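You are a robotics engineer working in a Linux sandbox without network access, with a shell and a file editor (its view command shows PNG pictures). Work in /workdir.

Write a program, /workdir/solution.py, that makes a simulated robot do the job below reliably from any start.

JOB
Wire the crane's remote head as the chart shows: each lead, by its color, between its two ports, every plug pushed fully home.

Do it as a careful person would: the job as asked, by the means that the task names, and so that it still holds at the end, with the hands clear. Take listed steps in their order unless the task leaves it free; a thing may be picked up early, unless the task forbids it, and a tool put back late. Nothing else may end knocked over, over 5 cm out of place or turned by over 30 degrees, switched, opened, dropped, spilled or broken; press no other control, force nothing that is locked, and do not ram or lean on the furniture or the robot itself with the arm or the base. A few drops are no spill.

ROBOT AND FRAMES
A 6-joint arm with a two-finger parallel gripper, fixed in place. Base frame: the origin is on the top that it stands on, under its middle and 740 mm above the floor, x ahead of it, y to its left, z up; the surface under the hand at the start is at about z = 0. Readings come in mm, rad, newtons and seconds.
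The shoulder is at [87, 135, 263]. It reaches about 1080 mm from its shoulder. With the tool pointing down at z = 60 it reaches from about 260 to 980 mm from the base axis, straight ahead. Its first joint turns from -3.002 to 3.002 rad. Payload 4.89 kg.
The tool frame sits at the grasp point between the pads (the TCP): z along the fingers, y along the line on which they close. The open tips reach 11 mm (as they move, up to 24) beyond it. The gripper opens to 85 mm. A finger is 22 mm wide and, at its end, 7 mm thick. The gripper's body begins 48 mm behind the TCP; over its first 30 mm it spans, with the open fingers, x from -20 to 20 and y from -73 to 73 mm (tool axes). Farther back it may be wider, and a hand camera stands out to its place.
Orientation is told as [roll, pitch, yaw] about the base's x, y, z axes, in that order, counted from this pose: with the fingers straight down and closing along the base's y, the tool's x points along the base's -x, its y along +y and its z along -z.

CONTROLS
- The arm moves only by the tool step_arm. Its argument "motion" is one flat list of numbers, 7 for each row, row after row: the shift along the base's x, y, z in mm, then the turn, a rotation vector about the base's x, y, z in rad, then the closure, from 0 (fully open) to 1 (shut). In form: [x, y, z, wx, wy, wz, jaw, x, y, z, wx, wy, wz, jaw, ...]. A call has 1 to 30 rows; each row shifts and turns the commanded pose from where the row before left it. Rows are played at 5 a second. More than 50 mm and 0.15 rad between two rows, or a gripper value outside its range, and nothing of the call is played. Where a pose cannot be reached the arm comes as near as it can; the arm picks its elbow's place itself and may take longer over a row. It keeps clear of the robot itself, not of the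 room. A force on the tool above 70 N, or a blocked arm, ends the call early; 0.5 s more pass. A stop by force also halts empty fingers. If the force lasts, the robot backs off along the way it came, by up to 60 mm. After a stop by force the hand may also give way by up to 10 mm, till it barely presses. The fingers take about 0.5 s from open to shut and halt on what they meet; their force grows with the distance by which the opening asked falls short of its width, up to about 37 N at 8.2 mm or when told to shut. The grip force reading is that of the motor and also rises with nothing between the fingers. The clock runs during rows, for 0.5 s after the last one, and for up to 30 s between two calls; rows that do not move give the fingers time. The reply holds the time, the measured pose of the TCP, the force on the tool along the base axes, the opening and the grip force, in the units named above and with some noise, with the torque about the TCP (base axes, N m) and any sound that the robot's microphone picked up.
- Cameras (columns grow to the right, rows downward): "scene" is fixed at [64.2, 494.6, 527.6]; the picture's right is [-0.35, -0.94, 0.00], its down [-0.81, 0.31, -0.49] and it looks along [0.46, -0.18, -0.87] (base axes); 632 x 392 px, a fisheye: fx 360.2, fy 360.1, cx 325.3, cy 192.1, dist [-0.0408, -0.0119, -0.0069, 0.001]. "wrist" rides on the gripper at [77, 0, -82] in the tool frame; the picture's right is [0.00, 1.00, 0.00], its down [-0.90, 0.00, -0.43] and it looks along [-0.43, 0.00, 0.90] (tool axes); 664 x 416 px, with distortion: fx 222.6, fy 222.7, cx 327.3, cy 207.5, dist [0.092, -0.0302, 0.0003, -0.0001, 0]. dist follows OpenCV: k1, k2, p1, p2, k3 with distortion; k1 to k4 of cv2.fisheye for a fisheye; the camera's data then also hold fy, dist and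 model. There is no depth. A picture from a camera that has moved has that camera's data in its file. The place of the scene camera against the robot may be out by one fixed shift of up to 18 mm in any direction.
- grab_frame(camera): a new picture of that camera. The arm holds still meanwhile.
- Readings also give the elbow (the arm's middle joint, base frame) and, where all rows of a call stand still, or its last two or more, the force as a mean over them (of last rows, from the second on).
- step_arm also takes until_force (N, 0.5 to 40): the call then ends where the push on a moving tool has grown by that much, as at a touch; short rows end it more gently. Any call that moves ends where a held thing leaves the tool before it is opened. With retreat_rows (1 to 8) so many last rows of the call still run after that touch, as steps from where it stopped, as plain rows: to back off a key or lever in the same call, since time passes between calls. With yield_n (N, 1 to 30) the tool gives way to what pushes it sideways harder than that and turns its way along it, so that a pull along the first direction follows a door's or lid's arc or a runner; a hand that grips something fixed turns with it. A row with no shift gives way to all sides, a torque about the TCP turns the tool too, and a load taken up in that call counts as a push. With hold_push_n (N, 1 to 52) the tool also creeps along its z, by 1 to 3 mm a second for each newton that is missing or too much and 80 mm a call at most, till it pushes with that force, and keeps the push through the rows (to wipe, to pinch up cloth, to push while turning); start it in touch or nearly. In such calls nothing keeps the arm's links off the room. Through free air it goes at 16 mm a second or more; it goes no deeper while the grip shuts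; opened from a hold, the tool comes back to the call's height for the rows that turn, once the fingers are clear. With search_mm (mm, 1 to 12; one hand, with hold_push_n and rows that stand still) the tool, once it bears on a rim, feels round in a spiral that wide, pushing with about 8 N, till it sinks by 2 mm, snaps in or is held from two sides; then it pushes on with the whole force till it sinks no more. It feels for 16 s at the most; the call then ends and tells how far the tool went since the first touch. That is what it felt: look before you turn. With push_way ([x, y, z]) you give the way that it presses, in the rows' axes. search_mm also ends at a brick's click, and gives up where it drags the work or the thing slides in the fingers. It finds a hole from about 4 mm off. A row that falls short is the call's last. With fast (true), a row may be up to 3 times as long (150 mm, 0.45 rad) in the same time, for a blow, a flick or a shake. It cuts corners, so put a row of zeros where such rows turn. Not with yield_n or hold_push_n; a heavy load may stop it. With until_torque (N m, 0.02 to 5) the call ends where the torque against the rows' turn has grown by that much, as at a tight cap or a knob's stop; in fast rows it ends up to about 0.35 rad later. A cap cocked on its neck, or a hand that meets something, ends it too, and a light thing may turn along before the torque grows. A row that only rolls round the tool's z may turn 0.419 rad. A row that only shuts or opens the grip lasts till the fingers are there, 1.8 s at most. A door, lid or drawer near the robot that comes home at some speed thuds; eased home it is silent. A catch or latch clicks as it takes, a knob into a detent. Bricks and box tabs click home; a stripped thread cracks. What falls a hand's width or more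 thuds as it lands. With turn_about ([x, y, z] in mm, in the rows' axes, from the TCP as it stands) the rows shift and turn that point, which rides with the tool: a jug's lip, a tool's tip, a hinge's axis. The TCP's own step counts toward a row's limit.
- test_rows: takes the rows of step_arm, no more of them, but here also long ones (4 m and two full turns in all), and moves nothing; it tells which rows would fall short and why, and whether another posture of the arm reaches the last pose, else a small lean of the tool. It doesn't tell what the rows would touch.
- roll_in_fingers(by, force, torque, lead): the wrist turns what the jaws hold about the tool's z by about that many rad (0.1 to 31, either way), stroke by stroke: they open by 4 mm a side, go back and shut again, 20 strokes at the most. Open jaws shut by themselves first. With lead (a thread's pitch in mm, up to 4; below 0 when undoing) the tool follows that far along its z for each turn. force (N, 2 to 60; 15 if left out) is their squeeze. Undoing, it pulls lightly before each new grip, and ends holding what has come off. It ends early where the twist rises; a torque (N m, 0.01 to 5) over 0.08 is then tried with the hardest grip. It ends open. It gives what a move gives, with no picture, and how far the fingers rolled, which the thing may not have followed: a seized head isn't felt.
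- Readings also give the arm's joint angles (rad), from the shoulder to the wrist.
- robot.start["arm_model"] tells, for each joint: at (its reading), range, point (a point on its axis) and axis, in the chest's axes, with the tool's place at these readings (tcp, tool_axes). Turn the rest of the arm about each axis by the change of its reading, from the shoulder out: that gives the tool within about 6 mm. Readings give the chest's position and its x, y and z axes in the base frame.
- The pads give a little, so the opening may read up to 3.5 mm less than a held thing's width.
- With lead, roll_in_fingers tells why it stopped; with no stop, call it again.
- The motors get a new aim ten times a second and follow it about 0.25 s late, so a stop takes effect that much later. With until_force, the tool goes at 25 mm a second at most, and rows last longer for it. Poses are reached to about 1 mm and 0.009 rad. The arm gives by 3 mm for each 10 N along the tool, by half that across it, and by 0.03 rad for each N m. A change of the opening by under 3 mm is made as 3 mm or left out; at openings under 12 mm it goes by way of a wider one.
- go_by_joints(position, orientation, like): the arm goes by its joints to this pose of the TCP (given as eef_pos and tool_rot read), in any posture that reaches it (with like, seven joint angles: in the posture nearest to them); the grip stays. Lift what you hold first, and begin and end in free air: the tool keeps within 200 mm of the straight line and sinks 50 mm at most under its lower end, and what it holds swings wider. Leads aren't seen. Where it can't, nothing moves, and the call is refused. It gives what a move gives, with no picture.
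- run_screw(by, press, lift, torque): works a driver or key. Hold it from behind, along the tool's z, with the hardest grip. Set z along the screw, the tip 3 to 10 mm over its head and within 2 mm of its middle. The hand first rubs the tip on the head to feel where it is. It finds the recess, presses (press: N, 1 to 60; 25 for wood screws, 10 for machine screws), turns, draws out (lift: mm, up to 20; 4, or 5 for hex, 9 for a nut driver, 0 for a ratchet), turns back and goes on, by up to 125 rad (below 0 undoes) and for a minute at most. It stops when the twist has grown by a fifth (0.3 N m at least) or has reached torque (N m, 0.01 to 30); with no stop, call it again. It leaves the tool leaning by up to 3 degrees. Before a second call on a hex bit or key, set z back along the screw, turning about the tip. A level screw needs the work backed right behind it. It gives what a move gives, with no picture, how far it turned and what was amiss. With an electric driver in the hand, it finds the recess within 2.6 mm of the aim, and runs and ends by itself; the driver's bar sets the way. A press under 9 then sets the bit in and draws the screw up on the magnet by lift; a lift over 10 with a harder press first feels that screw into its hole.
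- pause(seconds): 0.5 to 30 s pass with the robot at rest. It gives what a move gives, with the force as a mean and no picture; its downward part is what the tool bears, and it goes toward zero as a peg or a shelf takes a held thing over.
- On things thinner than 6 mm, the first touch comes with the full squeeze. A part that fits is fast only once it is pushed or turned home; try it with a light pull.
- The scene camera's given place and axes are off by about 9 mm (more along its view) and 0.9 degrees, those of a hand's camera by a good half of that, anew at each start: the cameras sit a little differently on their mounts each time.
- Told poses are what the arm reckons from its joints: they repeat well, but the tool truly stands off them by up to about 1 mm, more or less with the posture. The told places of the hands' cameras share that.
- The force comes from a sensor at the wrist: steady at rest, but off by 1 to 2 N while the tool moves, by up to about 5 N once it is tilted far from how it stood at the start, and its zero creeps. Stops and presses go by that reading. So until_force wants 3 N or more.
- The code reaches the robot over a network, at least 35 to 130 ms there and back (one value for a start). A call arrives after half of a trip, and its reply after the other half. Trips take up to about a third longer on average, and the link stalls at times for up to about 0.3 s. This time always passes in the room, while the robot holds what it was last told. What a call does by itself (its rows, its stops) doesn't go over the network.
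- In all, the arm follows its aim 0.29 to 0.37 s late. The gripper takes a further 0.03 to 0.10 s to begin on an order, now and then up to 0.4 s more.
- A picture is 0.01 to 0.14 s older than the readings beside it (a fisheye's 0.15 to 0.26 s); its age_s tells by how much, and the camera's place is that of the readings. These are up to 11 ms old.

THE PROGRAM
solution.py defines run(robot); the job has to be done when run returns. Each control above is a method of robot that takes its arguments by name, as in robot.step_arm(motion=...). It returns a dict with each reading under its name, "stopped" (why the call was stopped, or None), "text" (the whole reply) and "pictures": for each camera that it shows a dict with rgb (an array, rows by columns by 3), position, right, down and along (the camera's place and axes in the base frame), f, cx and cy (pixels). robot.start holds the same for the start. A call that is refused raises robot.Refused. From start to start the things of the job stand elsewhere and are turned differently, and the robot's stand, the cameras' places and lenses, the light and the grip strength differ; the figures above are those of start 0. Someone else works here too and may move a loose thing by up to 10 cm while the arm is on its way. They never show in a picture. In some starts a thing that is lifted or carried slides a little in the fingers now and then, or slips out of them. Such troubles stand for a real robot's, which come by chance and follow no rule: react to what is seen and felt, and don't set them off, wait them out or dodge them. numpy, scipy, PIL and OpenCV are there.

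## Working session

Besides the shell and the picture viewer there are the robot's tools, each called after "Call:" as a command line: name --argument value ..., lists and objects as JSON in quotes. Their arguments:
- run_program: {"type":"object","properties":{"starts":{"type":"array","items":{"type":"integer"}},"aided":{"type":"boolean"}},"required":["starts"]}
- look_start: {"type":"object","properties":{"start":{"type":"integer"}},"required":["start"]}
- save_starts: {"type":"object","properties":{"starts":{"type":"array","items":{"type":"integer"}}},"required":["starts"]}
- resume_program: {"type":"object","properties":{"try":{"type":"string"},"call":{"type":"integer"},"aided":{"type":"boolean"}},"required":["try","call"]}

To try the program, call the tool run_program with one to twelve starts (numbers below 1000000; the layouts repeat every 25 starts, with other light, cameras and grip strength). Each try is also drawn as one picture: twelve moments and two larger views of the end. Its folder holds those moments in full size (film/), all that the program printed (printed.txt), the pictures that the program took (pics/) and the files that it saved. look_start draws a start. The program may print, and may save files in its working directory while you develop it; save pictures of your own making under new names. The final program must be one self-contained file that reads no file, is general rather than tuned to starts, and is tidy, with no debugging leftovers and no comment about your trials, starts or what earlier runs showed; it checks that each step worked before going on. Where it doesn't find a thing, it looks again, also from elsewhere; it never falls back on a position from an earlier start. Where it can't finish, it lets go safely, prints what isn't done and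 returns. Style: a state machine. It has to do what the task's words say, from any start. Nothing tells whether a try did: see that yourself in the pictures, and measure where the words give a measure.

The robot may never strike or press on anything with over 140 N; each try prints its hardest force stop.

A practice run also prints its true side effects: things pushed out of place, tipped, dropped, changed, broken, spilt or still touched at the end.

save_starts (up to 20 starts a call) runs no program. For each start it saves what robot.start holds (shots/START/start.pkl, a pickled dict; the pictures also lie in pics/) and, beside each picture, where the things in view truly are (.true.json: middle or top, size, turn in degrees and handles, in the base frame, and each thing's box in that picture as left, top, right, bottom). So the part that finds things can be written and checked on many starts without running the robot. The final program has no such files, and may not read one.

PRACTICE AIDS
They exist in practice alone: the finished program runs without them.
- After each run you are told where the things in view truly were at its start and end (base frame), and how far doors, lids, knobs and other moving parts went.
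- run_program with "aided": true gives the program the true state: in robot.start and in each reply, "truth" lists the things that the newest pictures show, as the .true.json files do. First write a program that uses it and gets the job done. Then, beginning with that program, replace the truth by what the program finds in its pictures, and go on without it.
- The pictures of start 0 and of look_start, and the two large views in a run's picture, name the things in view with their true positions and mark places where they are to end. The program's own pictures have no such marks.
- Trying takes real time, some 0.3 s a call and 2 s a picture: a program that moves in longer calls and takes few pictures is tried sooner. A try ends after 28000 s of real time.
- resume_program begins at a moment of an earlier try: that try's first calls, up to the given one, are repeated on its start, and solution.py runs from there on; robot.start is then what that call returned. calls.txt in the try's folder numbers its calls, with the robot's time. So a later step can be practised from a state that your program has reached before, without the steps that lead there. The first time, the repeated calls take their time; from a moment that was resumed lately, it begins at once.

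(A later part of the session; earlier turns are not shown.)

```bash
cd /workdir && sed -n 341,700p dev/p7*.py
```

```text
                    cost, best = drawback + max(0, fouling - 60), grasp
            if not best or self.arm.reaches((best.place + 55 * UP, best.angles), (best.place, best.angles),
                                            *self.way_to_port(best)):
                return best
            barred.append(tuple(best.angles))

    def inspect(self):
        """Looks at the plug from three sides and plans the grasp."""
        plug, options = self.plug, self.grasps()
        self.survey_round(plug.centre, options[0][0].yaw if options else self.arm.yaw_near(plug.yaw, plug.centre))
        found = plug_at(plug.colour, plug.centre, self.close_ups)
        found = found and posed(found, self.close_ups)
        if not found or found.match < LEAST_MATCH + 0.05:
            self.mistaken.append(plug)
            self.awkward = [other for other in self.awkward if not among(other, [plug])]
            return State.CHOOSE
        self.plug = found.flat() if found.on_side else found
        self.chosen = self.best_grasp(self.grasps(), MOST_FOULING if self.port else 6 * MOST_FOULING)
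        if self.chosen:
            return State.GRASP
        self.awkward.append(plug)
        return State.CHOOSE if self.port or self.overhead else State.FIND_CABLE

    def find_cable(self):
        """Plans to take the lead by its cable, near a plug that can't be taken."""
        plug = self.plug
        u, v, _ = self.rig.local(plug.centre)
        point = self.rig.point(u, max(v, 70), 0)
        self.survey_round(point, self.arm.yaw_near(self.rig.inward, point))
        stretches = find_stretches(plug.colour, self.close_ups, self.rig, point)
        self.chosen = self.best_grasp(cable_grasps(stretches, plug.centre), 2 * MOST_FOULING)
        if self.chosen:
            self.plug = self.chosen.plug
            return State.GRASP
        self.tries[plug.colour] += 1
        return State.SURVEY

    def look_again(self):
        """Corrects the grasp by a picture from just over the plug; False if the plug isn't as it was."""
        grasp, survey = self.chosen, Survey(self.arm.look(), self.rig)
        seen, reverse = (refine(replace(grasp.plug, yaw=grasp.plug.yaw + half), [survey], (2, 2, 0, 0.05, 0))
                         for half in (0, np.pi))
        if seen.match < max(LEAST_MATCH, reverse.match - 0.03) or np.linalg.norm(seen.centre - grasp.plug.centre) > 5:
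            return False
        self.plug = refine(grasp.plug, self.close_ups + [survey], (2, 2, 0, 0.05, 0))
        self.chosen = replace(grasp, plug=self.plug, yaw=grasp.yaw + wrap(self.plug.yaw - grasp.plug.yaw))
        return True

    def grasp(self):
        arm, grasp = self.arm, self.chosen
        by_cable = isinstance(self.plug, Stretch)
        arm.closure = 1 - grasp.opening / FULL_OPENING
        self.tries[self.plug.colour] += 1
        self.misses[grasp.kind] += 1
        if not (self.travel(grasp.place + 60 * UP, grasp.angles)
                and arm.move(grasp.place + 25 * UP, step=15, until_force=6) and (by_cable or self.look_again())):
            return self.let_go()
        grasp = self.chosen
        arm.move(grasp.place + 14 * UP, grasp.angles)
        if not arm.move(grasp.place, step=3, until_force=6):
            arm.shift(1.5 * UP)
        arm.set_opening(0)
        self.held = grasp.hold(arm.place, arm.axes)
        if arm.opening < 3 and not by_cable:
            return self.let_go()
        width, height = self.plug.section
        if width > height and height - 1 < arm.opening < (width + height) / 2:
            self.tipping = 1 if self.tries["tipping"] % 2 else -1
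            self.tries["tipping"] += 1
        elif self.port and arm.place[2] < grasp.place[2] + 4 and self.holds():
            return State.CARRY
        elif self.overhead and not self.port and arm.opening > height - 2:
            return State.PARK
        return State.PUT_DOWN

    def holds(self):
        """Whether the fingers hold the plug as it must go in; a round nose goes in at any roll."""
        width = self.plug.section[0]
        return width - 1.5 < self.arm.opening < width + (6.5 if self.plug.colour == "red" else 1.5)

    def held_centre(self):
        return self.arm.place + self.arm.axes @ self.held.offset

    # ---- laying down

    def resting_place(self, spot, angles):
        """Where the hand sets what it holds on the table at a spot."""
        axes, width = turned(*angles), self.arm.opening
        place = spot - axes @ self.held.offset
        by_fingers = finger_drop(axes, width + 8) + finger_reach(width) * axes[2, 2]
        by_plug = self.plug.section[1] / 2 - (axes @ self.held.offset)[2]
        return np.r_[place[:2], max(by_fingers, by_plug) + 1]

    def clear_spot(self, angles):
        """A place near the held plug with room for the fingers and the hand, and in no lead's way."""
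        rig, colour, start = self.rig, self.plug.colour, self.held_centre() * [1, 1, 0]
        by_cable = isinstance(self.plug, Stretch)
        axes = turned(angles[0] + self.plug.yaw - self.held.yaw)
        area = np.stack(np.meshgrid(np.arange(-18, 31, 3), np.arange(-30, 31, 3), [3]), -1).reshape(-1, 3) @ axes.T
        mates = [] if by_cable else self.mates(self.plug)
        loops = {port.colour for port in self.seated} - {colour}
        homeward = 0.5 * self.tries["laid", colour] * bool(self.anchors(colour) and not by_cable)
        home = rig.point(self.open_ports(colour)[0].u, 150)

        def drawback(spot):
            (u, v, _), place = rig.local(spot), self.resting_place(spot, angles)
            return (3 * covered(spot + area, self.surveys + self.close_ups).sum()
                    + abs(np.linalg.norm(spot - start) - 90 * by_cable) - 0.4 * (spot - start) @ axes[:, 0] * (not by_cable)
                    + 10 * max(0, (150 if by_cable else 90) - v) + 2 * max(0, v - 260) + 5 * max(0, abs(u + 110) - 330)
                    + 20 * overreach(place, angles) + homeward * np.linalg.norm(spot - home)
                    + sum(10 * max(0, np.linalg.norm(spot - anchor) - (np.linalg.norm(start - anchor) if by_cable else 250))
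                          for anchor in self.anchors(colour))
                    + sum(400 * (np.prod((np.array([start, spot]) - mate.centre) @ mate.axes[:, 1]) < 0)
                          + 10 * max(0, 45 - np.linalg.norm(spot - mate.centre)) for mate in mates)
                    + sum(300 * in_loop(rig, loop, spot - 20 * self.outward) for loop in loops)
                    + 40 * max(0, 12 - clearance(rig, place, angles, self.chosen.opening, self.seated)))

        return min((start + distance * heading(turn) for distance in (30, 45, 60, 80, 100, 125, 150, 180, 220)
                    for turn in np.arange(20) * np.pi / 10), key=drawback)

    def put_down(self):
        """Lays what the fingers hold on a clear spot; a plug that lay on its side is tipped onto its face."""
        arm, tipping, self.tipping = self.arm, self.tipping, 0
        colour, by_cable = self.plug.colour, isinstance(self.plug, Stretch)
        if tipping or not self.port:
            self.misses[self.chosen.kind] -= 1
        if arm.opening < 3 and not by_cable:
            return self.let_go()
        arm.closure = 1.0
        yaw, middle = arm.angles[0], arm.free_yaw(arm.place)
        if self.anchors(colour) and not by_cable:
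            yaw += np.clip(self.held.yaw + self.swing() - yaw, -0.8, 0.8)
        angles = (np.clip(yaw, middle - WRIST_RANGE, middle + WRIST_RANGE), self.held.lean, tipping * np.radians(55))
        place = self.resting_place(self.clear_spot(angles), angles)
        self.tries["laid", colour] += 1
        height = 18 if arm.place[2] < 45 and not tipping else 55
        arm.shift(max(0, height + 25 - arm.place[2]) * UP + 3 * self.outward, step=6)
        self.travel(place + height * UP, angles, step=10, until_force=MOST_PULL)
        arm.move(self.resting_place(self.held_centre(), arm.angles), step=4, until_force=6)
        if tipping:
            arm.set_opening(arm.opening + 8)
            arm.shift(35 * arm.axes[:, 2], step=5)
        return self.let_go()

    def let_go(self):
        self.arm.set_opening(self.chosen.opening)
        self.rise()
        return State.SURVEY

    # ---- lifting a lead clear

    def lane(self, end, angles, yaw):
        """Where to dangle a lead so as to pay it out along yaw toward end, and what speaks against that place."""
        wanted = np.r_[end[:2], HANGING_HEIGHT] - LANE_LENGTH * heading(yaw)
        area = np.stack(np.meshgrid(*[np.arange(-80, 81, 4)] * 2, [3 - HANGING_HEIGHT]), -1).reshape(-1, 3)
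        place = within_reach(wanted, angles)
        return place, 4 * np.linalg.norm(place - wanted) + 0.2 * covered(place + area, self.surveys).sum()

    def way_overhead(self, end, angles, yaw):
        """Poses that lift the whole lead clear of the others and pay it out along yaw toward end."""
        u, v, _ = self.rig.local(self.arm.aim)
        top, hanging = self.rig.point(u, max(v, 160), HANGING_HEIGHT), self.lane(end, angles, yaw)[0]
        return [(within_reach(top, self.arm.angles), self.arm.angles), (hanging, angles),
                (within_reach((hanging + end) / 2 + 50 * UP, angles), angles)]

    def draw_along(self, way):
        """Carries the plug through the poses; False if it slips out or its lead snags."""
        self.snagged.discard(self.plug.colour)
        for pose in way:
            arrived = self.travel(*pose, step=20, until_force=MOST_PULL)
            if self.arm.opening < min(self.plug.section) - 2:
                return False
            if not arrived:
                self.snagged.add(self.plug.colour)
                return False
        return True

    def parking_pose(self, spot, yaw):
        """The hand's pose that lays the held plug on a spot, pointing along yaw."""
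        angles = (self.arm.yaw_near(yaw + self.held.yaw - self.plug.yaw, spot), self.held.lean, 0.0)
        return self.resting_place(spot, angles), angles

    def parking_drawback(self, spot, yaw):
        place, angles = self.parking_pose(spot, yaw)
        hanging, drawback = self.lane(place, angles, yaw)
        strip = np.stack(np.meshgrid(np.arange(-200, 45, 4), np.arange(-36, 37, 4), [3]), -1).reshape(-1, 3)
        u, v, _ = self.rig.local(np.array([spot, hanging])).T
        home = np.mean([port.u for port in self.open_ports(self.plug.colour)])
        return (drawback + 0.5 * covered(spot + strip @ turned(yaw).T, self.surveys).sum()
                + 20 * overreach(place, angles) + 15 * abs(angles[0] - self.arm.angles[0])
                + 500 * (abs(angles[0] - self.arm.free_yaw(spot)) > WRIST_RANGE - 0.5)
                + np.sum(3 * np.maximum(0, abs(v - 310) - 25) + 0.3 * abs(u - home)))

    def park(self):
        """Lifts the held lead out of the others and lays it along the row, beyond where the loops will lie."""
        arm, rig = self.arm, self.rig
        options = [(rig.point(u, v), rig.inward + np.radians(turn)) for u, v, turn
                   in product(range(-450, 151, 50), (270, 310, 350), (-105, -90, -75, 75, 90, 105))]
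        spot, yaw = min(options, key=lambda option: self.parking_drawback(*option))
        place, angles = self.parking_pose(spot, yaw)
        self.misses[self.chosen.kind] -= 1
        arm.shift((CARRY_HEIGHT - self.plug.centre[2]) * UP, step=15)
        if not self.draw_along(self.way_overhead(place, angles, yaw) + [(place + 25 * UP, angles)]):
            return State.PUT_DOWN
        arm.move(place, step=4, until_force=6)
        return self.let_go()

    # ---- plugging in

    def holding_pose(self, hold, gap, height=PORT_HEIGHT):
        """The hand's pose that brings a plug, held so, before its port, gap short of home."""
        centre = seated_plug(self.rig, self.port, gap).centre + (height - PORT_HEIGHT) * UP
        yaw = hold.yaw + self.swing()
        angles = (yaw + wrap(2 * (self.rig.inward - yaw)) / 2, hold.lean, 0.0)
        return centre - turned(*angles) @ hold.offset, angles

    def gap(self):
        """How far the held plug is from home."""
        return self.rig.local(self.held_centre())[1] - BODY_LENGTH / 2

    def carry(self):
        arm, colour = self.arm, self.plug.colour
        arm.shift((CARRY_HEIGHT - self.plug.centre[2]) * UP, step=15)
        way = [self.holding_pose(self.held, 70, CARRY_HEIGHT),
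               self.holding_pose(self.held, NOSES[colour][0] + 14, PORT_HEIGHT + 14)]
        if self.overhead:
            yaw = min(self.rig.inward + np.radians(np.arange(-60, 61, 10)),
                      key=lambda yaw: 60 * abs(yaw - self.rig.inward) + self.lane(*way[0], yaw)[1])
            way = self.way_overhead(*way[0], yaw) + way
        return State.INSERT if self.draw_along(way) and self.holds() else State.PUT_DOWN

    def at_rim(self):
        return self.gap() > NOSES[self.port.colour][0] - 2.8

    def nudge(self, rest):
        """Goes a short step toward the port; gives the push, counted from the force at rest."""
        self.arm.play([np.r_[-2.5 * self.outward, 0, 0, 0], np.zeros(6), np.zeros(6)])
        return (self.arm.force - rest) @ self.outward

    def push_home(self, rest):
        """Pushes on in short steps till the plug has snapped in and is home; False if it is stopped before."""
        snapped = False
        for _ in range(14):
            before = self.gap()
            push = self.nudge(rest)
            snapped |= self.arm.tells("snap")
            on_rim = before - self.gap() < 0.55 and self.at_rim()
            if push > 19 or push > 9 and (snapped or on_rim) or self.gap() < -5:
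                break
        return snapped

    def press(self, rows, force, **options):
        """Plays rows under a steady push toward the port; True if the plug snapped in."""
        arm = self.arm
        arm.play(rows, hold_push_n=force, push_way=(-self.outward).tolist(), **options)
        arm.aim, arm.aim_axes, arm.angles = arm.place, arm.axes, arm.measured_angles()
        return arm.tells("snap")

    def rock(self):
        """Rocks a wedged plug up and down about its tip, pushing all the while."""
        self.arm.set_opening(0)
        for way in (1, -1, -1, 1) * 3:
            tip = self.held_centre() - (BODY_LENGTH / 2 + NOSES[self.port.colour][0]) * self.outward
            rows = [np.r_[0, 0, 0, way * np.radians(2) * heading(self.rig.angle)]] * 4
            if self.press(rows, 18, turn_about=(tip - self.arm.place).tolist()):
                self.press(np.zeros((3, 6)), 15)
                return True
        return False

    def insert(self):
        arm, gap = self.arm, NOSES[self.port.colour][0] + 4
        arm.move(*self.holding_pose(self.held, gap), step=10)
        arm.shift(seated_plug(self.rig, self.port, gap).centre - self.held_centre())
        if opening := PUSHING_GRIPS[self.port.colour]:
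            arm.set_opening(opening)
        rest = arm.force
        home = self.push_home(rest)
        if not home and self.at_rim():
            arm.move(arm.place + self.outward)
            home = self.press(np.zeros((3, 6)), 10, search_mm=5) or self.push_home(rest)
        if not (home or not self.at_rim() and self.gap() > -5 and self.rock()):
            arm.move(arm.place + 25 * self.outward, step=6)
            return State.PUT_DOWN
        self.misses[self.chosen.kind] -= 1
        self.release(rest)
        return State.CHECK_PORT

    def release(self, rest):
        """Eases the push on a seated plug, opens the fingers and lifts the hand."""
        arm = self.arm
        arm.shift(self.outward * max(0.0, (arm.force - rest) @ self.outward - 3) / GIVE)
        arm.set_opening(arm.opening + 14)
        self.rise()

    def feels_home(self, port):
        """Grips where the port's plug should sit and pushes it to a firm stop; where it can't grip, it looks."""
        arm, plug = self.arm, seated_plug(self.rig, port)
        grasp = Grasp(plug, arm.yaw_near(self.rig.inward, plug.centre), 0.0, 0.0, 4.0, 3.0, plug.section[0] + 14)
        arm.closure = 1 - grasp.opening / FULL_OPENING
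        if not (self.travel(grasp.place + 50 * UP, grasp.angles) and arm.move(grasp.place, step=8, until_force=5)):
            self.rise()
            return self.looks_seated(port)
        rest = arm.force
        arm.set_opening(PUSHING_GRIPS[port.colour])
        firm = arm.opening > plug.section[0] - 2.5 and any(self.nudge(rest) > 17 for _ in range(6))
        self.release(rest)
        return firm

    def press_home(self):
        """Pushes each seated plug once more, as the work on the others may have drawn it back a little."""
        self.seated = {port for port in PORTS if port in self.seated and self.feels_home(port)}
        return State.CHECK_ALL

    # ---- ending

    def recover(self):
        """After a state has failed: sets down what the fingers hold and takes the job up again."""
        arm = self.arm
        arm.aim, arm.aim_axes, arm.angles = arm.place, arm.axes, arm.measured_angles()
        if arm.reading["grip_force"] > 10 and self.held:
            arm.move(self.resting_place(self.held_centre(), arm.angles), step=4, until_force=6)
            self.let_go()
        if self.tries["troubles"] >= MOST_TROUBLES:
            return State.FINISH
        return State.SURVEY if self.surveys else State.FIND_DEVICES

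    def finish(self):
        self.arm.set_opening(FULL_OPENING)
        if self.rig:
            u, v, z = self.rig.local(self.arm.place)
            self.arm.move(self.rig.point(u, max(v, 180), max(z, 220)), (self.arm.angles[0], 0.0))
        return State.END


def run(robot):
    job, state = Job(robot), State.FIND_DEVICES
    while state is not State.END:
        state = job.step(state)
    missing = [f"{port.colour} plug in {port}" for port in PORTS if port not in job.seated]
    print("Not done: " + ", ".join(missing) if missing else "All eight plugs are home.")
```

```bash
cd /workdir && ls runs | tail -40 && for d in runs/03[789]* runs/040*; do echo "$d: $(tail -n 1 $d/printed.txt | cut -c1-400)"; done
```

```text
033_start46
033_start63
033_start71
034_start100
034_start101
034_start103
034_start104
034_start106
034_start109
035_start46
036_start71
037_start126
037_start129
037_start130
037_start134
037_start135
037_start138
037_start140
037_start144
037_start145
037_start146
037_start147
037_start149
038_start129
038_start130
038_start135
038_start26
039_start129
039_start130
039_start135
039_start147
040_start139
040_start140
040_start142
040_start144
040_start145
040_start147
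040_start151
040_start153
040_start161
runs/037_start126: R R W w:? G w:? G w:? B srch rock w:noins srch rock W B | 8 {}
runs/037_start129: R R W G G hook B^ b:bad W B b:POPPED w:? w:tug w:mv w:tug w:mv w:POPPED W^ w:POPPED W! w:? w:tug w:mv w:POPPED w:snag w:POPPED W^ W w:POPPED w:tug w:mv w:tug w:mv w:tug w:mv w:? w:tug w:mv w:POPPED w:tug w:mv w:POPPED w:notug | 6 {'pop': 6, 'thud': 1}
runs/037_start130: R R W G srch B^ w:? w:bad W G b:tip b:tip B | 8 {}
runs/037_start134: R R W W srch rock B B G G | 8 {}
runs/037_start135: :recal :refind :recal :refind | 0 {}
runs/037_start138: R R hook W^ W B B G G | 8 {}
runs/037_start140: R srch rock R srch rock w:noins w:miss w:tip rock W G G B^ W B | 8 {}
runs/037_start144: R R W W G srch rock G B B | 8 {}
runs/037_start145: W rock W R G^ srch R G B B | 8 {}
runs/037_start146: r:? R^ R hook W^ rock W G G b:lost b:POPPED b:bad srch rock w:noins W B B | 8 {'pop': 1, 'thud': 1}
runs/037_start147: srch r:noins R R W G G B^ w:? B w:tug w:mv W | 8 {}
runs/037_start149: R R srch rock w:noins rock w:noins W W B B G G | 8 {}
runs/038_start129: R R W G G b:? B^ W B | 8 {}
runs/038_start130: R R W G B^ w:bad w:? G w:? w:mv W B | 8 {}
runs/038_start135: R R W srch G srch rock B^ w:miss W G b:tip B | 8 {}
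runs/038_start26: R R W w:? G w:? G w:? B srch rock w:noins srch W B | 8 {}
runs/039_start129: R R W b:park W g:lost G G B B | 8 {'left the': 1}
runs/039_start130: R R W b:park W G G b:tip B B | 8 {}
runs/039_start135: R r:bad R W b:park W srch G G B B | 8 {}
runs/039_start147: R R W w:? w:tug w:mv w:POPPED w:? w:miss w:? w:notug srch rock w:noins w:? w:tug w:mv w:bad W G G B B feel-390:0 b:POPPED w:tip w:tug w:mv W | 8 {'pop': 1, 'left the': 1}
runs/040_start139: srch rock w:noins w:POPPED W W g:park R R hook B^ g:park g:park b:tip b:tip b:tip b:tip b:tip b:tip b:tip b:tip b:tip b:tip b:tip b:tip b:tip b:tip b:tip rock g:noins feel165:1 feel60:1 feel-60:1 feel-275:1 feel-390:1 g:POPPED G g:snag g:tug g:mv g:tip g:tip g:tip g:tip g:tip g:tip g:tip g:tip g:tip feel165:1 feel60:1 feel0:1 feel-60:1 feel-275:1 feel-390:1 | 6 {'pop': 2}
runs/040_start140: rock R srch r:noins R hook b:park srch w:noins W w:noins W G G B B feel165:1 feel60:1 feel0:1 feel-60:1 feel-155:1 feel-215:1 feel-275:1 feel-390:1 | 8 {}
runs/040_start142: R r:? r:tug r:mv feel165:0 r:POPPED R R b:park W W G G B rock B feel165:1 feel60:1 feel0:1 feel-60:1 feel-155:1 feel-215:1 feel-275:1 feel-390:1 | 8 {'pop': 1}
runs/040_start144: R R b:park W W G G b:tip B B feel165:1 feel60:1 feel0:1 feel-60:1 feel-155:1 feel-215:1 feel-275:1 feel-390:1 | 8 {}
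runs/040_start145: w:lost b:park w:? w:noins b:tip b:park! w:tip b:park w:miss w:miss w:miss w:miss w:miss w:miss w:miss w:miss w:miss w:miss w:miss w:miss w:miss g:park R R G G B B feel165:1 feel60:1 feel0:1 feel-60:1 feel-155:1 feel-215:1 | 6 {'thud': 2, 'left the': 1}
runs/040_start147: g:park R R b:park W W hook b:park G hook b:park rock G B B feel165:1 feel60:1 feel0:1 feel-60:1 feel-155:1 feel-215:1 feel-275:1 feel-390:1 | 8 {}
runs/040_start151: R R b:park w:bad W W G G B rock b:noins feel165:1 feel60:1 feel0:1 feel-155:1 feel-215:1 feel-275:1 feel-390:1 b:POPPED B feel165:1 feel60:1 feel0:1 feel-60:1 feel-155:1 feel-215:1 feel-275:1 feel-390:1 | 8 {'pop': 1}
runs/040_start153: R R b:park b:park w:noins srch rock G G B B W W feel165:1 feel60:1 feel0:1 feel-60:1 feel-155:1 feel-215:1 feel-275:1 feel-390:1 | 8 {}
runs/040_start161: R R b:park W W G G hook srch rock B^ b:tip b:tip B feel165:1 feel60:1 feel0:1 feel-60:1 feel-155:1 feel-215:1 feel-275:1 feel-390:1 | 8 {}
```

```bash
cd /workdir && cat tmp/lay.py tmp/lg.py tmp/pm.py tmp/plan.py tmp/ed.py; diff old/dev038/p7_job.py dev/p7_job.py | head -150
```

```text
import sys; sys.path.insert(0,'/workdir')
from dev.lib import *
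best={}
for d in rundirs('0*start*'):
    if os.path.exists(d+'/meta.pkl') and os.path.exists(d+'/cal.pkl') and 'from' not in d and int(d.split('/')[-1][:3])>=29 and not d.endswith('037_start135'):
        meta=pickle.load(open(d+'/meta.pkl','rb'))
        if meta[0]['tag'].startswith('FIND') and sum(m['tag']=='SURVEY' for m in meta)>=3: best[int(d.split('start')[-1])%25]=d
ims=[]
sel=[int(x) for x in sys.argv[1].split(',')] if len(sys.argv)>1 else sorted(best)
for k in sel:
    if k not in best: print('no',k); continue
    d=best[k]; o,a,m=pickle.load(open(d+'/cal.pkl','rb')); rig=Rig(o,a)
    meta=pickle.load(open(d+'/meta.pkl','rb')); idx=[i for i,x in enumerate(meta) if x['tag']=='SURVEY'][:3]
    V=views(d,idx=idx,mount=m); c=1.6
    u,v=np.meshgrid(np.arange(-580,270,c),np.arange(380,-10,-c)); g=rig.point(u,v,4)
    W=[sample(x.clear(),x.project(g))/np.linalg.norm(g-x.place,axis=-1)**2 for x in V]; I=np.array([sample(x.rgb,x.project(g)) for x in V])
    im=np.take_along_axis(I,np.argmax(W,0)[None,...,None],0)[0].copy()
    im=np.uint8(255*(im/255.)**1.6)
    for p in PORTS: cv2.circle(im,(int((p.u+580)/c),int(380/c)),4,{'red':(255,0,0),'green':(0,255,0),'blue':(0,0,255),'white':(255,255,255)}[p.colour],-1)
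    ims.append(label(im,k))
grid(ims,3)
import sys,re,glob
d=glob.glob('/workdir/runs/'+sys.argv[1])[0]; lo=int(sys.argv[2]) if len(sys.argv)>2 else 0; hi=int(sys.argv[3]) if len(sys.argv)>3 else 9999; line=''
for l in open(d+'/log.txt'):
    l=re.sub(r' *cpu[\d.]+','',l.rstrip())
    m=re.match(r'\[(\d+)\|(\d+)\] (\w+) -> (\w+) ?(.*)',l)
    if not m: continue
    c=int(m.group(1)); s,n,x=m.group(3,4,5); x=x.strip()
    if not lo<=c<=hi or s in('CHOOSE','FIND_DEVICES','MEASURE_PORTS'): continue
    if s=='SURVEY': print(line); line='[%s|%s]'%m.group(1,2)+(' '+x+' ::' if len(sys.argv)>4 else '')
    elif s in('INSPECT','FIND_CABLE'): line+=' #%s '%m.group(2)+x
    elif s=='GRASP': line+=' G'+x+('' if n!='SURVEY' else ' MISS')
    elif s=='CARRY': line+=' C'+x+('' if n=='INSERT' else ' STOP')
    elif s=='INSERT': line+=' I '+x
    elif s=='CHECK_PORT': line+=' ok '+x
    else: line+=' '+s+' '+x
print(line)
"""pm.py RUN idx-list [maps] : pictures (and maps) of a run"""
import sys
from dev.lib import *
ims=[]
for spec in sys.argv[2:]:
    r,idx=spec.split(':'); d=rundirs(r)[0]; o,an,m=pickle.load(open(d+'/cal.pkl','rb')); rig=Rig(o,an)
    V=views(d,mount=m,idx=[int(i) for i in idx.split(',')])
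    for v in V:
        ims.append(label(v.rgb,f'{r} {v.i} {v.tag}'))
        if sys.argv[1]=='m': S=Survey(v,rig); ims.append(showmaps(S.maps,S.table))
sc=0.75 if len(ims)>9 else 1
grid([cv2.resize(np.uint8(np.clip(i,0,255)),None,fx=sc,fy=sc,interpolation=cv2.INTER_AREA) for i in ims],4 if sc<1 else (2 if len(ims) in(2,4) else 3))
import sys; sys.path.insert(0,'/workdir')
from dev.lib import *
best={}
for d in rundirs('0*start*'):
    if os.path.exists(d+'/meta.pkl') and os.path.exists(d+'/cal.pkl') and 'from' not in d and not d.endswith('037_start135'):
        meta=pickle.load(open(d+'/meta.pkl','rb'))
        T=[m['truth'] for m in meta[:20] if m['truth'] and len(trueplugs(m['truth']))==8]
        if meta[0]['tag'].startswith('FIND') and T: best[int(d.split('start')[-1])%25]=(d,T[0])
for k in sorted(best):
    d,T=best[k]; o,a,m=pickle.load(open(d+'/cal.pkl','rb')); rig=Rig(o,a); P=trueplugs(T); left=['red','white','green','blue']; out=[]
    def way(c): return [p for p in P if p.colour!=c and p.colour in left and (in_loop(rig,c,p.centre) or any(q.trails_by(p) for q in P if q.colour==c))]
    while left:
        c=min(left,key=lambda c:len(way(c)))
        while way(c):
            b=way(c)[0].colour; out.append('park-'+b); P=[p for p in P if p.colour!=b]
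        left.remove(c); out.append(c[0].upper())
    print(k,' '.join(out))
class Ed:
    def __init__(s,f): s.f=f; s.s=open(f).read()
    def rep(s,a,b,new):
        i=s.s.index(a); j=s.s.index(b,i); s.s=s.s[:i]+new+s.s[j:]
    def sub(s,a,b):
        assert s.s.count(a)==1,(s.s.count(a),a); s.s=s.s.replace(a,b)
    def save(s): open(s.f,'w').write(s.s)
16c16
< MOST_TRIES, MOST_TROUBLES = 16, 6
---
> MOST_TRIES, MOST_CLEARINGS, MOST_TROUBLES = 16, 6, 6
20c20
< CARRY_HEIGHT, HANGING_HEIGHT = 68.0, 400.0
---
> CARRY_HEIGHT, HANGING_HEIGHT, LANE_LENGTH = 68.0, 400.0, 280.0
34a35
>     PARK = auto()
59c60
<         self.plugs = {}  # the loose plugs of each colour
---
>         self.found = {}  # what may be plugs, by colour and number of surveys
169,171c170,171
<         """Looks down along the front at the port, from one side and, if need be, from the other."""
<         side = 70 * np.sign(-110 - port.u)
<         return any(self.is_seated(port, self.survey_over(port.u + offset, 25, 200)) for offset in (side, -side))
---
>         """Looks down along the front at the port, a little from the side."""
>         return self.is_seated(port, self.survey_over(port.u + 70 * np.sign(-110 - port.u), 25, 200))
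178a179
>         """Looks along the row, and feels for each plug that doesn't show in its port."""
182c183
<             if not (best and self.is_seated(port, best[0]) or self.looks_seated(port) or self.feels_home(port)):
---
>             if not (best and self.is_seated(port, best[0]) or self.feels_home(port)):
198,200c199,204
<     def loose_plugs(self, colour, least=SURE_MATCH):
<         plugs = [plug for plug in find_plugs(colour, self.surveys, self.rig)
<                  if plug.match > least and not among(plug, self.mistaken)
---
>     def loose_plugs(self, colour, least=LEAST_MATCH):
>         """The lead's plugs that lie on the table, the one nearest to the row first."""
>         key = colour, len(self.surveys)
>         if key not in self.found:
>             self.found[key] = find_plugs(colour, self.surveys, self.rig)
>         plugs = [plug for plug in self.found[key] if plug.match > least and not among(plug, self.mistaken)
203a208,211
>     def mates(self, plug):
>         """The plug at the lead's other end, if it is loose and seen."""
>         return [other for other in self.loose_plugs(plug.colour) if not among(other, [plug])]
> 
205,207c213,215
<         """The loose plugs of other leads that this lead's loop would cover."""
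<         return [plug for other, plugs in self.plugs.items() for plug in plugs
<                 if other != colour and in_loop(self.rig, colour, plug.centre)]
---
>         """The loose plugs of other leads that lie on this lead's cable, or where its loop will come to lie."""
>         return [plug for other in self.unfinished() if other != colour for plug in self.loose_plugs(other)
>                 if in_loop(self.rig, colour, plug.centre) or any(own.trails_by(plug) for own in self.loose_plugs(colour))]
216,217c224
<         self.plugs = {colour: self.loose_plugs(colour) for colour in self.unfinished()}
<         self.spots, self.awkward = list(MORE_SPOTS), []
---
>         self.found, self.spots, self.awkward = {}, list(MORE_SPOTS), []
221c228
<         """Looks from more and more places, until the lead's loose plugs are all found."""
---
>         """Looks from more and more places, until the lead's loose plugs are found; gives those not awkward."""
224c231
<         while len(self.plugs[colour]) < len(ports) and self.spots:
---
>         while len(self.loose_plugs(colour, SURE_MATCH)) < len(ports) and self.spots:
226,229c233
<             self.plugs[colour] = self.loose_plugs(colour)
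<         if len(self.plugs[colour]) < len(ports):
<             self.plugs[colour] = self.loose_plugs(colour, LEAST_MATCH)
<         return self.plugs[colour]
---
>         return [plug for plug in self.loose_plugs(colour) if not among(plug, self.awkward)]
232,234c236,239
<         """Takes a plug that can go in as things lie; if there is none, one that is to be moved aside."""
<         colours = sorted(self.unfinished(), key=lambda colour: (len(self.open_ports(colour)), len(self.in_way_of(colour))))
<         in_way = []
---
>         """Picks the next plug. A lead once begun is finished, as two half-plugged leads wind round each other."""
>         begun = [colour for colour in self.unfinished() if self.anchors(colour)]
>         colours = sorted(begun or self.unfinished(), key=lambda colour: len(self.in_way_of(colour)))
>         self.port, self.overhead = None, False
237c242
<             if self.anchors(colour) and colour in self.snagged:
---
>             if begun and colour in self.snagged:
241,249c246,263
<             if plugs and self.anchors(colour) and self.in_way_of(colour) and self.tries["waiting", colour] < 5:
<                 in_way += self.in_way_of(colour)
<                 continue
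<             if handy := [plug for plug in plugs if not among(plug, self.awkward)]:
<                 hooked = len(handy) == 2 and self.is_hooked(*handy)
<                 return self.aim_for_port(handy[-1 if hooked else 0], hooked)
<         self.tries.update(("waiting", colour) for colour in colours if self.anchors(colour) and self.in_way_of(colour))
<         missing = [colour for colour in colours if not self.plugs[colour]]
<         filled = {port for colour in missing for port in self.open_ports(colour) if self.looks_seated(port)}
---
>             if plugs and self.in_way_of(colour) and self.tries["clearing", colour] < MOST_CLEARINGS:
>                 self.tries["clearing", colour] += 1
>                 return self.clear_away(self.in_way_of(colour)[0])
>             if plugs:
>                 return self.aim_for_port(*self.first_end(plugs))
>         return self.stir(colours)
> 
>     def clear_away(self, plug):
>         """Sets out to park the whole lead of a plug that is in the way, or else to move it a little."""
>         plugs = self.search(plug.colour)
>         self.overhead = bool(plugs and not self.anchors(plug.colour))
>         self.plug = self.first_end(plugs)[0] if self.overhead else plug
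>         return State.INSPECT if plugs else State.FIND_CABLE
> 
>     def stir(self, colours):
>         """With no plug ready to go in: moves an awkward one, or draws a hidden one out by its cable."""
>         missing = [colour for colour in colours if not self.loose_plugs(colour)]
>         filled = {port for colour in missing for port in self.open_ports(colour) if self.feels_home(port)}
251,252c265
<         unseen = [self.likely_stretch(colour) for colour in missing if not filled]
<         options = in_way + self.awkward[::-1] + unseen
---
>         options = self.awkward[::-1] + [self.likely_stretch(colour) for colour in missing if not filled]
255,258c268,270
<         self.plug, self.port = options[self.tries["moves"] % len(options)], None
<         self.tries["moves"] += 1
<         self.tries["moves", self.plug.colour] += 1
<         if self.plug in unseen:
---
>         self.plug = options[self.tries["moves"] % len(options)]
>         self.tries.update(["moves", ("moves", self.plug.colour)])
>         if isinstance(self.plug, Stretch):
260c272,273
<         return State.FIND_CABLE if self.plug in unseen or self.tries["moves", self.plug.colour] % 3 == 0 else State.INSPECT
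---
>             return State.FIND_CABLE
>         return State.INSPECT if self.tries["moves", self.plug.colour] % 3 else State.FIND_CABLE
279a293,297
>     def first_end(self, plugs):
>         """The plug by which to take a lead, and whether the lead is hooked round another one."""
>         hooked = len(plugs) == 2 and self.is_hooked(*plugs)
>         return plugs[-1 if hooked != (plugs[0].colour in self.snagged) else 0], hooked
> 
282,286c300,304
<         colour = plug.colour
<         mates = [other for other in self.plugs[colour] if other is not plug]
<         on_right = mates and (mates[0].centre - plug.centre) @ plug.axes[:, 1] > 0
<         self.plug, self.port = plug, self.open_ports(colour)[-1 if on_right else 0]
<         hemmed_in = any(in_loop(self.rig, port.colour, one.centre) for port in self.seated for one in self.plugs[colour])
---
>         colour, mates = plug.colour, self.mates(plug)
>         apart = mates[0].centre - plug.centre if mates else np.zeros(3)
>         left = plug.axes[:, 1] if np.linalg.norm(apart) < 130 else heading(self.rig.angle)
>         self.plug, self.port = plug, self.open_ports(colour)[-1 if apart @ left > 0 else 0]
>         hemmed_in = any(in_loop(self.rig, port.colour, end.centre) for port in self.seated for end in [plug] + mates)
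```

```bash
cd /workdir && python tmp/lay.py 0,1,3,4,5,10,11,14,15,17,19,20 && python tmp/plan.py
```

```text
0 R W G B
1 R park-blue W G B
2 R W G B
3 R park-blue W G B
4 R park-blue W G B
5 R park-blue W G B
6 R W G B
7 R W G B
8 R W G B
9 R W B G
10 R park-blue W G B
11 R park-blue W G B
12 R W G B
13 R W G B
14 W park-green R B G
15 R park-blue W G B
16 R W G B
17 R park-blue W G B
18 R W G B
19 R park-blue W G B
20 W park-green R G B
21 R W G B
22 park-green R park-blue W G B
23 R W G B
24 R W B G
```

View /workdir/tmp/g.png

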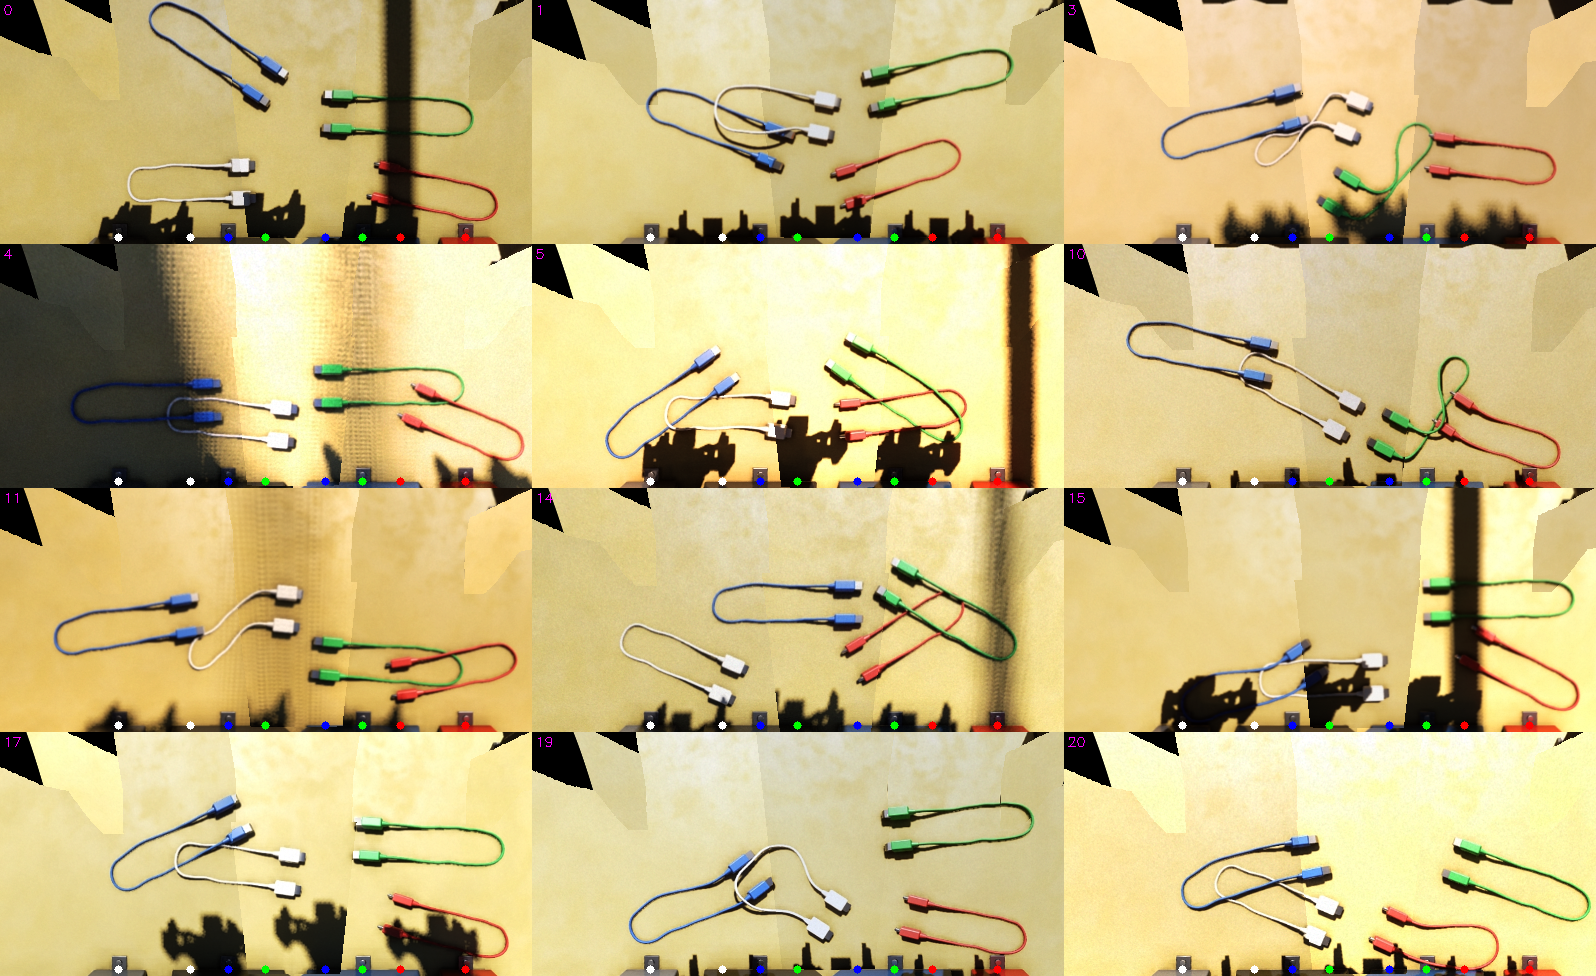

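```bash
cd /workdir && python tmp/lg.py 040_start140 | cut -c1-330 | head -12; echo; python tmp/lg.py 040_start153 | cut -c1-330 | head -8; echo; python tmp/lg.py 040_start145 | cut -c1-330 | head -12; echo; python tmp/lg.py 040_start142 | cut -c1-330 | head -6
```

```text
[33|16] #20 R(69,100,7) h-120 m0.87 p6 ERR(-0,0,1) dy-2 tp0 >165 {FL-18 b2 op28 sw120 f0 c18} Gw13.1 C(0.7,0.5,-0.2) p-6 I 5.9:10 5.5:14 4.9:18 4.5:23 r4.5 r4.6 r0.8S r0.8 ok 
[81|26] #29 R(95,150,6) h-82 m0.86 p8 ERR(-1,1,-0) dy-1 tp0 >60 {FL-18 r7 b2 op22 sw82 f4 c33} Gw13.6 C(0.5,-0.1,-1.2) p-7 I 11.9:0 10.7:5 10.7:9 10.6:14 srch7.6 7.7:7 7.4:12 PUT_DOWN to(95,96)
[121|34] #37 R(81,84,7) h-28 m0.83 >60 {L0 b4 op28 sw28 f0 c24} Gw13.1 C(-0.3,0.1,0.5) p0 I 0.2:10S ok 
[160|43] #47 B(-212,118,7) h124 m0.80 >aside HIGH {L0 r-7 b2 hi op30 f20 c28} Gw15.7 PARK lane(-232,310)>(48,310)
[189|51] #55 W(-87,52,7) h92 m0.90 >-390 {L0 r-7 b4 op36 sw-92 f0 c3} Gw21.6 C(-0.2,-0.0,-0.8) p0 I 10.7:-0 8.7:1 8.7:9 srch3.9 0.8:14 -1.3:15 -4.3:15 -6.6:15 PUT_DOWN to(-408,91)
[236|60] #64 W(-407,96,7) h-25 m0.93 >-390 {L20 b2 op36 sw25 f0 c73} Gw21.1 C(0.3,-0.0,0.1) p0 I -0.5:13 ok 
[278|70] #73 W(-183,126,7) h67 m0.91 >-275 {FL-33 b0 op36 sw-67 f0 c5} Gw21.1 C(0.1,-0.2,0.1) p1 I 1.9:14 -0.3:13 -2.6:13 -5.2:13 PUT_DOWN to(-275,96)
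[320|78] #81 W(-272,91,7) h44 m0.91 >-275 {L20 b2 op36 sw-44 f0 c33} Gw21.1 C(-0.3,-0.5,-0.4) p1 I -0.3:13 ok 
[360|87] #91 G(25,174,7) h-88 m0.88 >0 {FL-18 b2 op30 sw88 f0 c59} Gw15.2 C(1.0,-0.3,0.2) p0 I 1.1:9S ok 
[401|97] #100 G(5,237,7) h-106 m0.89 >-155 {FL-33 b0 op30 sw106 f0 c58} Gw15.2 C(0.4,-0.5,0.4) p0 I 0.9:12S ok 
[439|106] #110 B(-224,276,7) h-31 m0.85 >-215 {L0 b4 op30 sw31 f0 c109} Gw15.2 C(0.4,-0.2,-0.3) p0 I 0.3:14 ok 


[33|16] #20 R(22,109,7) h-99 m0.89 >165 {FL-33 b0 op28 sw99 f0 c31} Gw13.1 C(-0.1,-0.1,0.3) p0 I 1.0:14 ok 
[72|26] #29 R(29,160,7) h-98 m0.90 >60 {FL-33 b0 op28 sw98 f0 c56} Gw12.8 C(0.9,0.4,-0.1) p0 I 0.9:13 ok 
[109|35] #39 B(-216,181,7) h104 m0.79 >aside HIGH {L25 r-13 b10 op30 f26 c36} Gw15.7 PARK lane(-300,310)>(-20,310)
[138|43] #48 B(-212,267,7) h-41 m0.86 >aside HIGH {L0 b2 op30 f1 c99} Gw15.2 PARK lane(-382,310)>(-102,310)
[169|52] #56 W(-128,168,7) h71 m0.90 >-390 {L20 b2 op36 sw-71 f0 c23} Gw21.1 C(0.0,-0.1,-0.4) p0 I 1.5:13 -1.4:13 -3.7:13 -6.2:13 PUT_DOWN to(-380,94)
[213|61] #66 G(-149,50,6) h-119 m0.88 p-4 ERR(-2,1,-1) dy1 tp0 >0 {FL0 r-13 b4 op30 sw119 f0 c4} Gw16.0 C(1.3,-0.1,-1.5) p5 I 14.7:-0 12.4:2 12.3:7 12.2:14 srch7.9 7.9:7 7.7:14 7.0:18 5.7:23 r1.6S r1.0 ok 
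[262|72] #75 G(-116,100,7) h-93 m0.87 >-155 {FL-33 b0 op30 sw93 f0 c27} Gw15.2 C(0.6,0.1,0.6) p0 I 0.7:15 ok 


[33|16] #20 W(-179,55,6) h66 m0.87 >-390 {L20 r-7 b2 op36 sw-66 f1 c3} Gw21.7 C STOP PUT_DOWN 
[58|24] #28 B(-188,152,7) h100 m0.83 >aside HIGH {L0 b2 op30 f12 c26} Gw15.2 PARK lane(-181,310)>(99,310)
[87|32] #36 W(-208,35,6) h59 m0.85 >-390 {none of 288} #39 W(-160,104,6) h68 m0.90 >-275 HIGH {L0 b4 op36 sw-68 f0 c25} Gw20.8 Clane(-135,332)>(-275,90) (-0.0,0.1,0.9) p0 I 1.4:13 -1.1:13 -3.2:13 -5.9:13 PUT_DOWN to(-356,94)
[139|44] #50 B(-175,261,9) h-49 m0.78 p6 ERR(-2,1,1) dy-3 tp0 >aside HIGH {FL0 b10 op24 f56 c98} Gw13.9 PUT_DOWN to(-240,215) TIP
[171|54] #59 B(-221,197,7) h-44 m0.80 ERR(15,0,0) dy-180 tp0 >aside HIGH {FL0 b2 op30 f0 c45} Gw15.2 PARK lane(-118,310)>(-398,310) PUT_DOWN to(-221,117)
[203|63] #72 W(-316,235,6) h160 m0.73 p0 ERR(7,4,-4) dy-128 tp0 >-275 {L0 b4 op36 sw-160 f0 c71} Gw13.3 PUT_DOWN to(-259,254) TIP
[241|76] #82 B(-186,185,7) h-16 m0.81 ERR(14,0,0) dy179 tp0 >aside HIGH {FL0 r19 b18 op24 f101 c53} Gw16.1 PARK lane(-102,310)>(-382,310)
[274|86] #94 W(-184,250,6) h160 m0.72 p-0 ERR(8,2,-4) dy-152 tp0 >-390 {L0 b4 op36 sw-160 f0 c80} Gw36.0 MISS
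[302|98] #106 W(-185,250,6) h160 m0.73 p-0 ERR(8,2,-4) dy-152 tp0 >-390 {L20 r-13 b2 op36 sw-160 f0 c6} Gw36.0 MISS
[330|110] #119 W(-184,250,6) h160 m0.73 p-1 ERR(8,2,-4) dy-152 tp0 >-390 {L0 b4 op36 sw-160 f0 c81} Gw35.6 MISS
[360|123] #131 W(-184,250,6) h159 m0.72 p0 ERR(8,2,-4) dy-153 tp0 >-390 {L20 r-13 b2 op36 sw-159 f0 c6} Gw36.0 MISS


[33|16] #20 R(49,62,7) h-108 m0.88 >165 {FL0 r-7 b4 op28 sw108 f0 c8} Gw13.1 C(-0.2,-0.7,-0.6) p0 I 0.5:10S ok 
[74|26] #29 R(133,30,12) h-26 m0.69 p-5 ERR(2,-2,-3) dy59 tp-28 >60 {none of 480} #32 R(131,30,7) h-24 m0.76 ERR(6,-2,-7) dy61 tp-28 >aside {none of 420} #35 Rc(171,95,30) h-15 >aside {L0 b0 op22 f0 c23} Gw3.2 PUT_DOWN to(136,143)
[114|38] CHECK_ALL 
[127|41] #46 R(126,32,7) h-18 m0.84 ERR(9,-1,-0) dy-179 tp0 >60 {L20 b2 op22 sw18 f44 c17} Gw12.8 C(9.5,0.1,-0.0) p0 y-180 I 0.4:13S ok 
[171|52] #55 R(138,56,7) h54 m0.85 ERR(10,0,-0) dy-180 tp0 >165 {L20 b2 op28 sw-54 f0 c7} Gw12.8 C(9.8,0.2,0.7) p0 y-180 I 0.7:10S ok 
```

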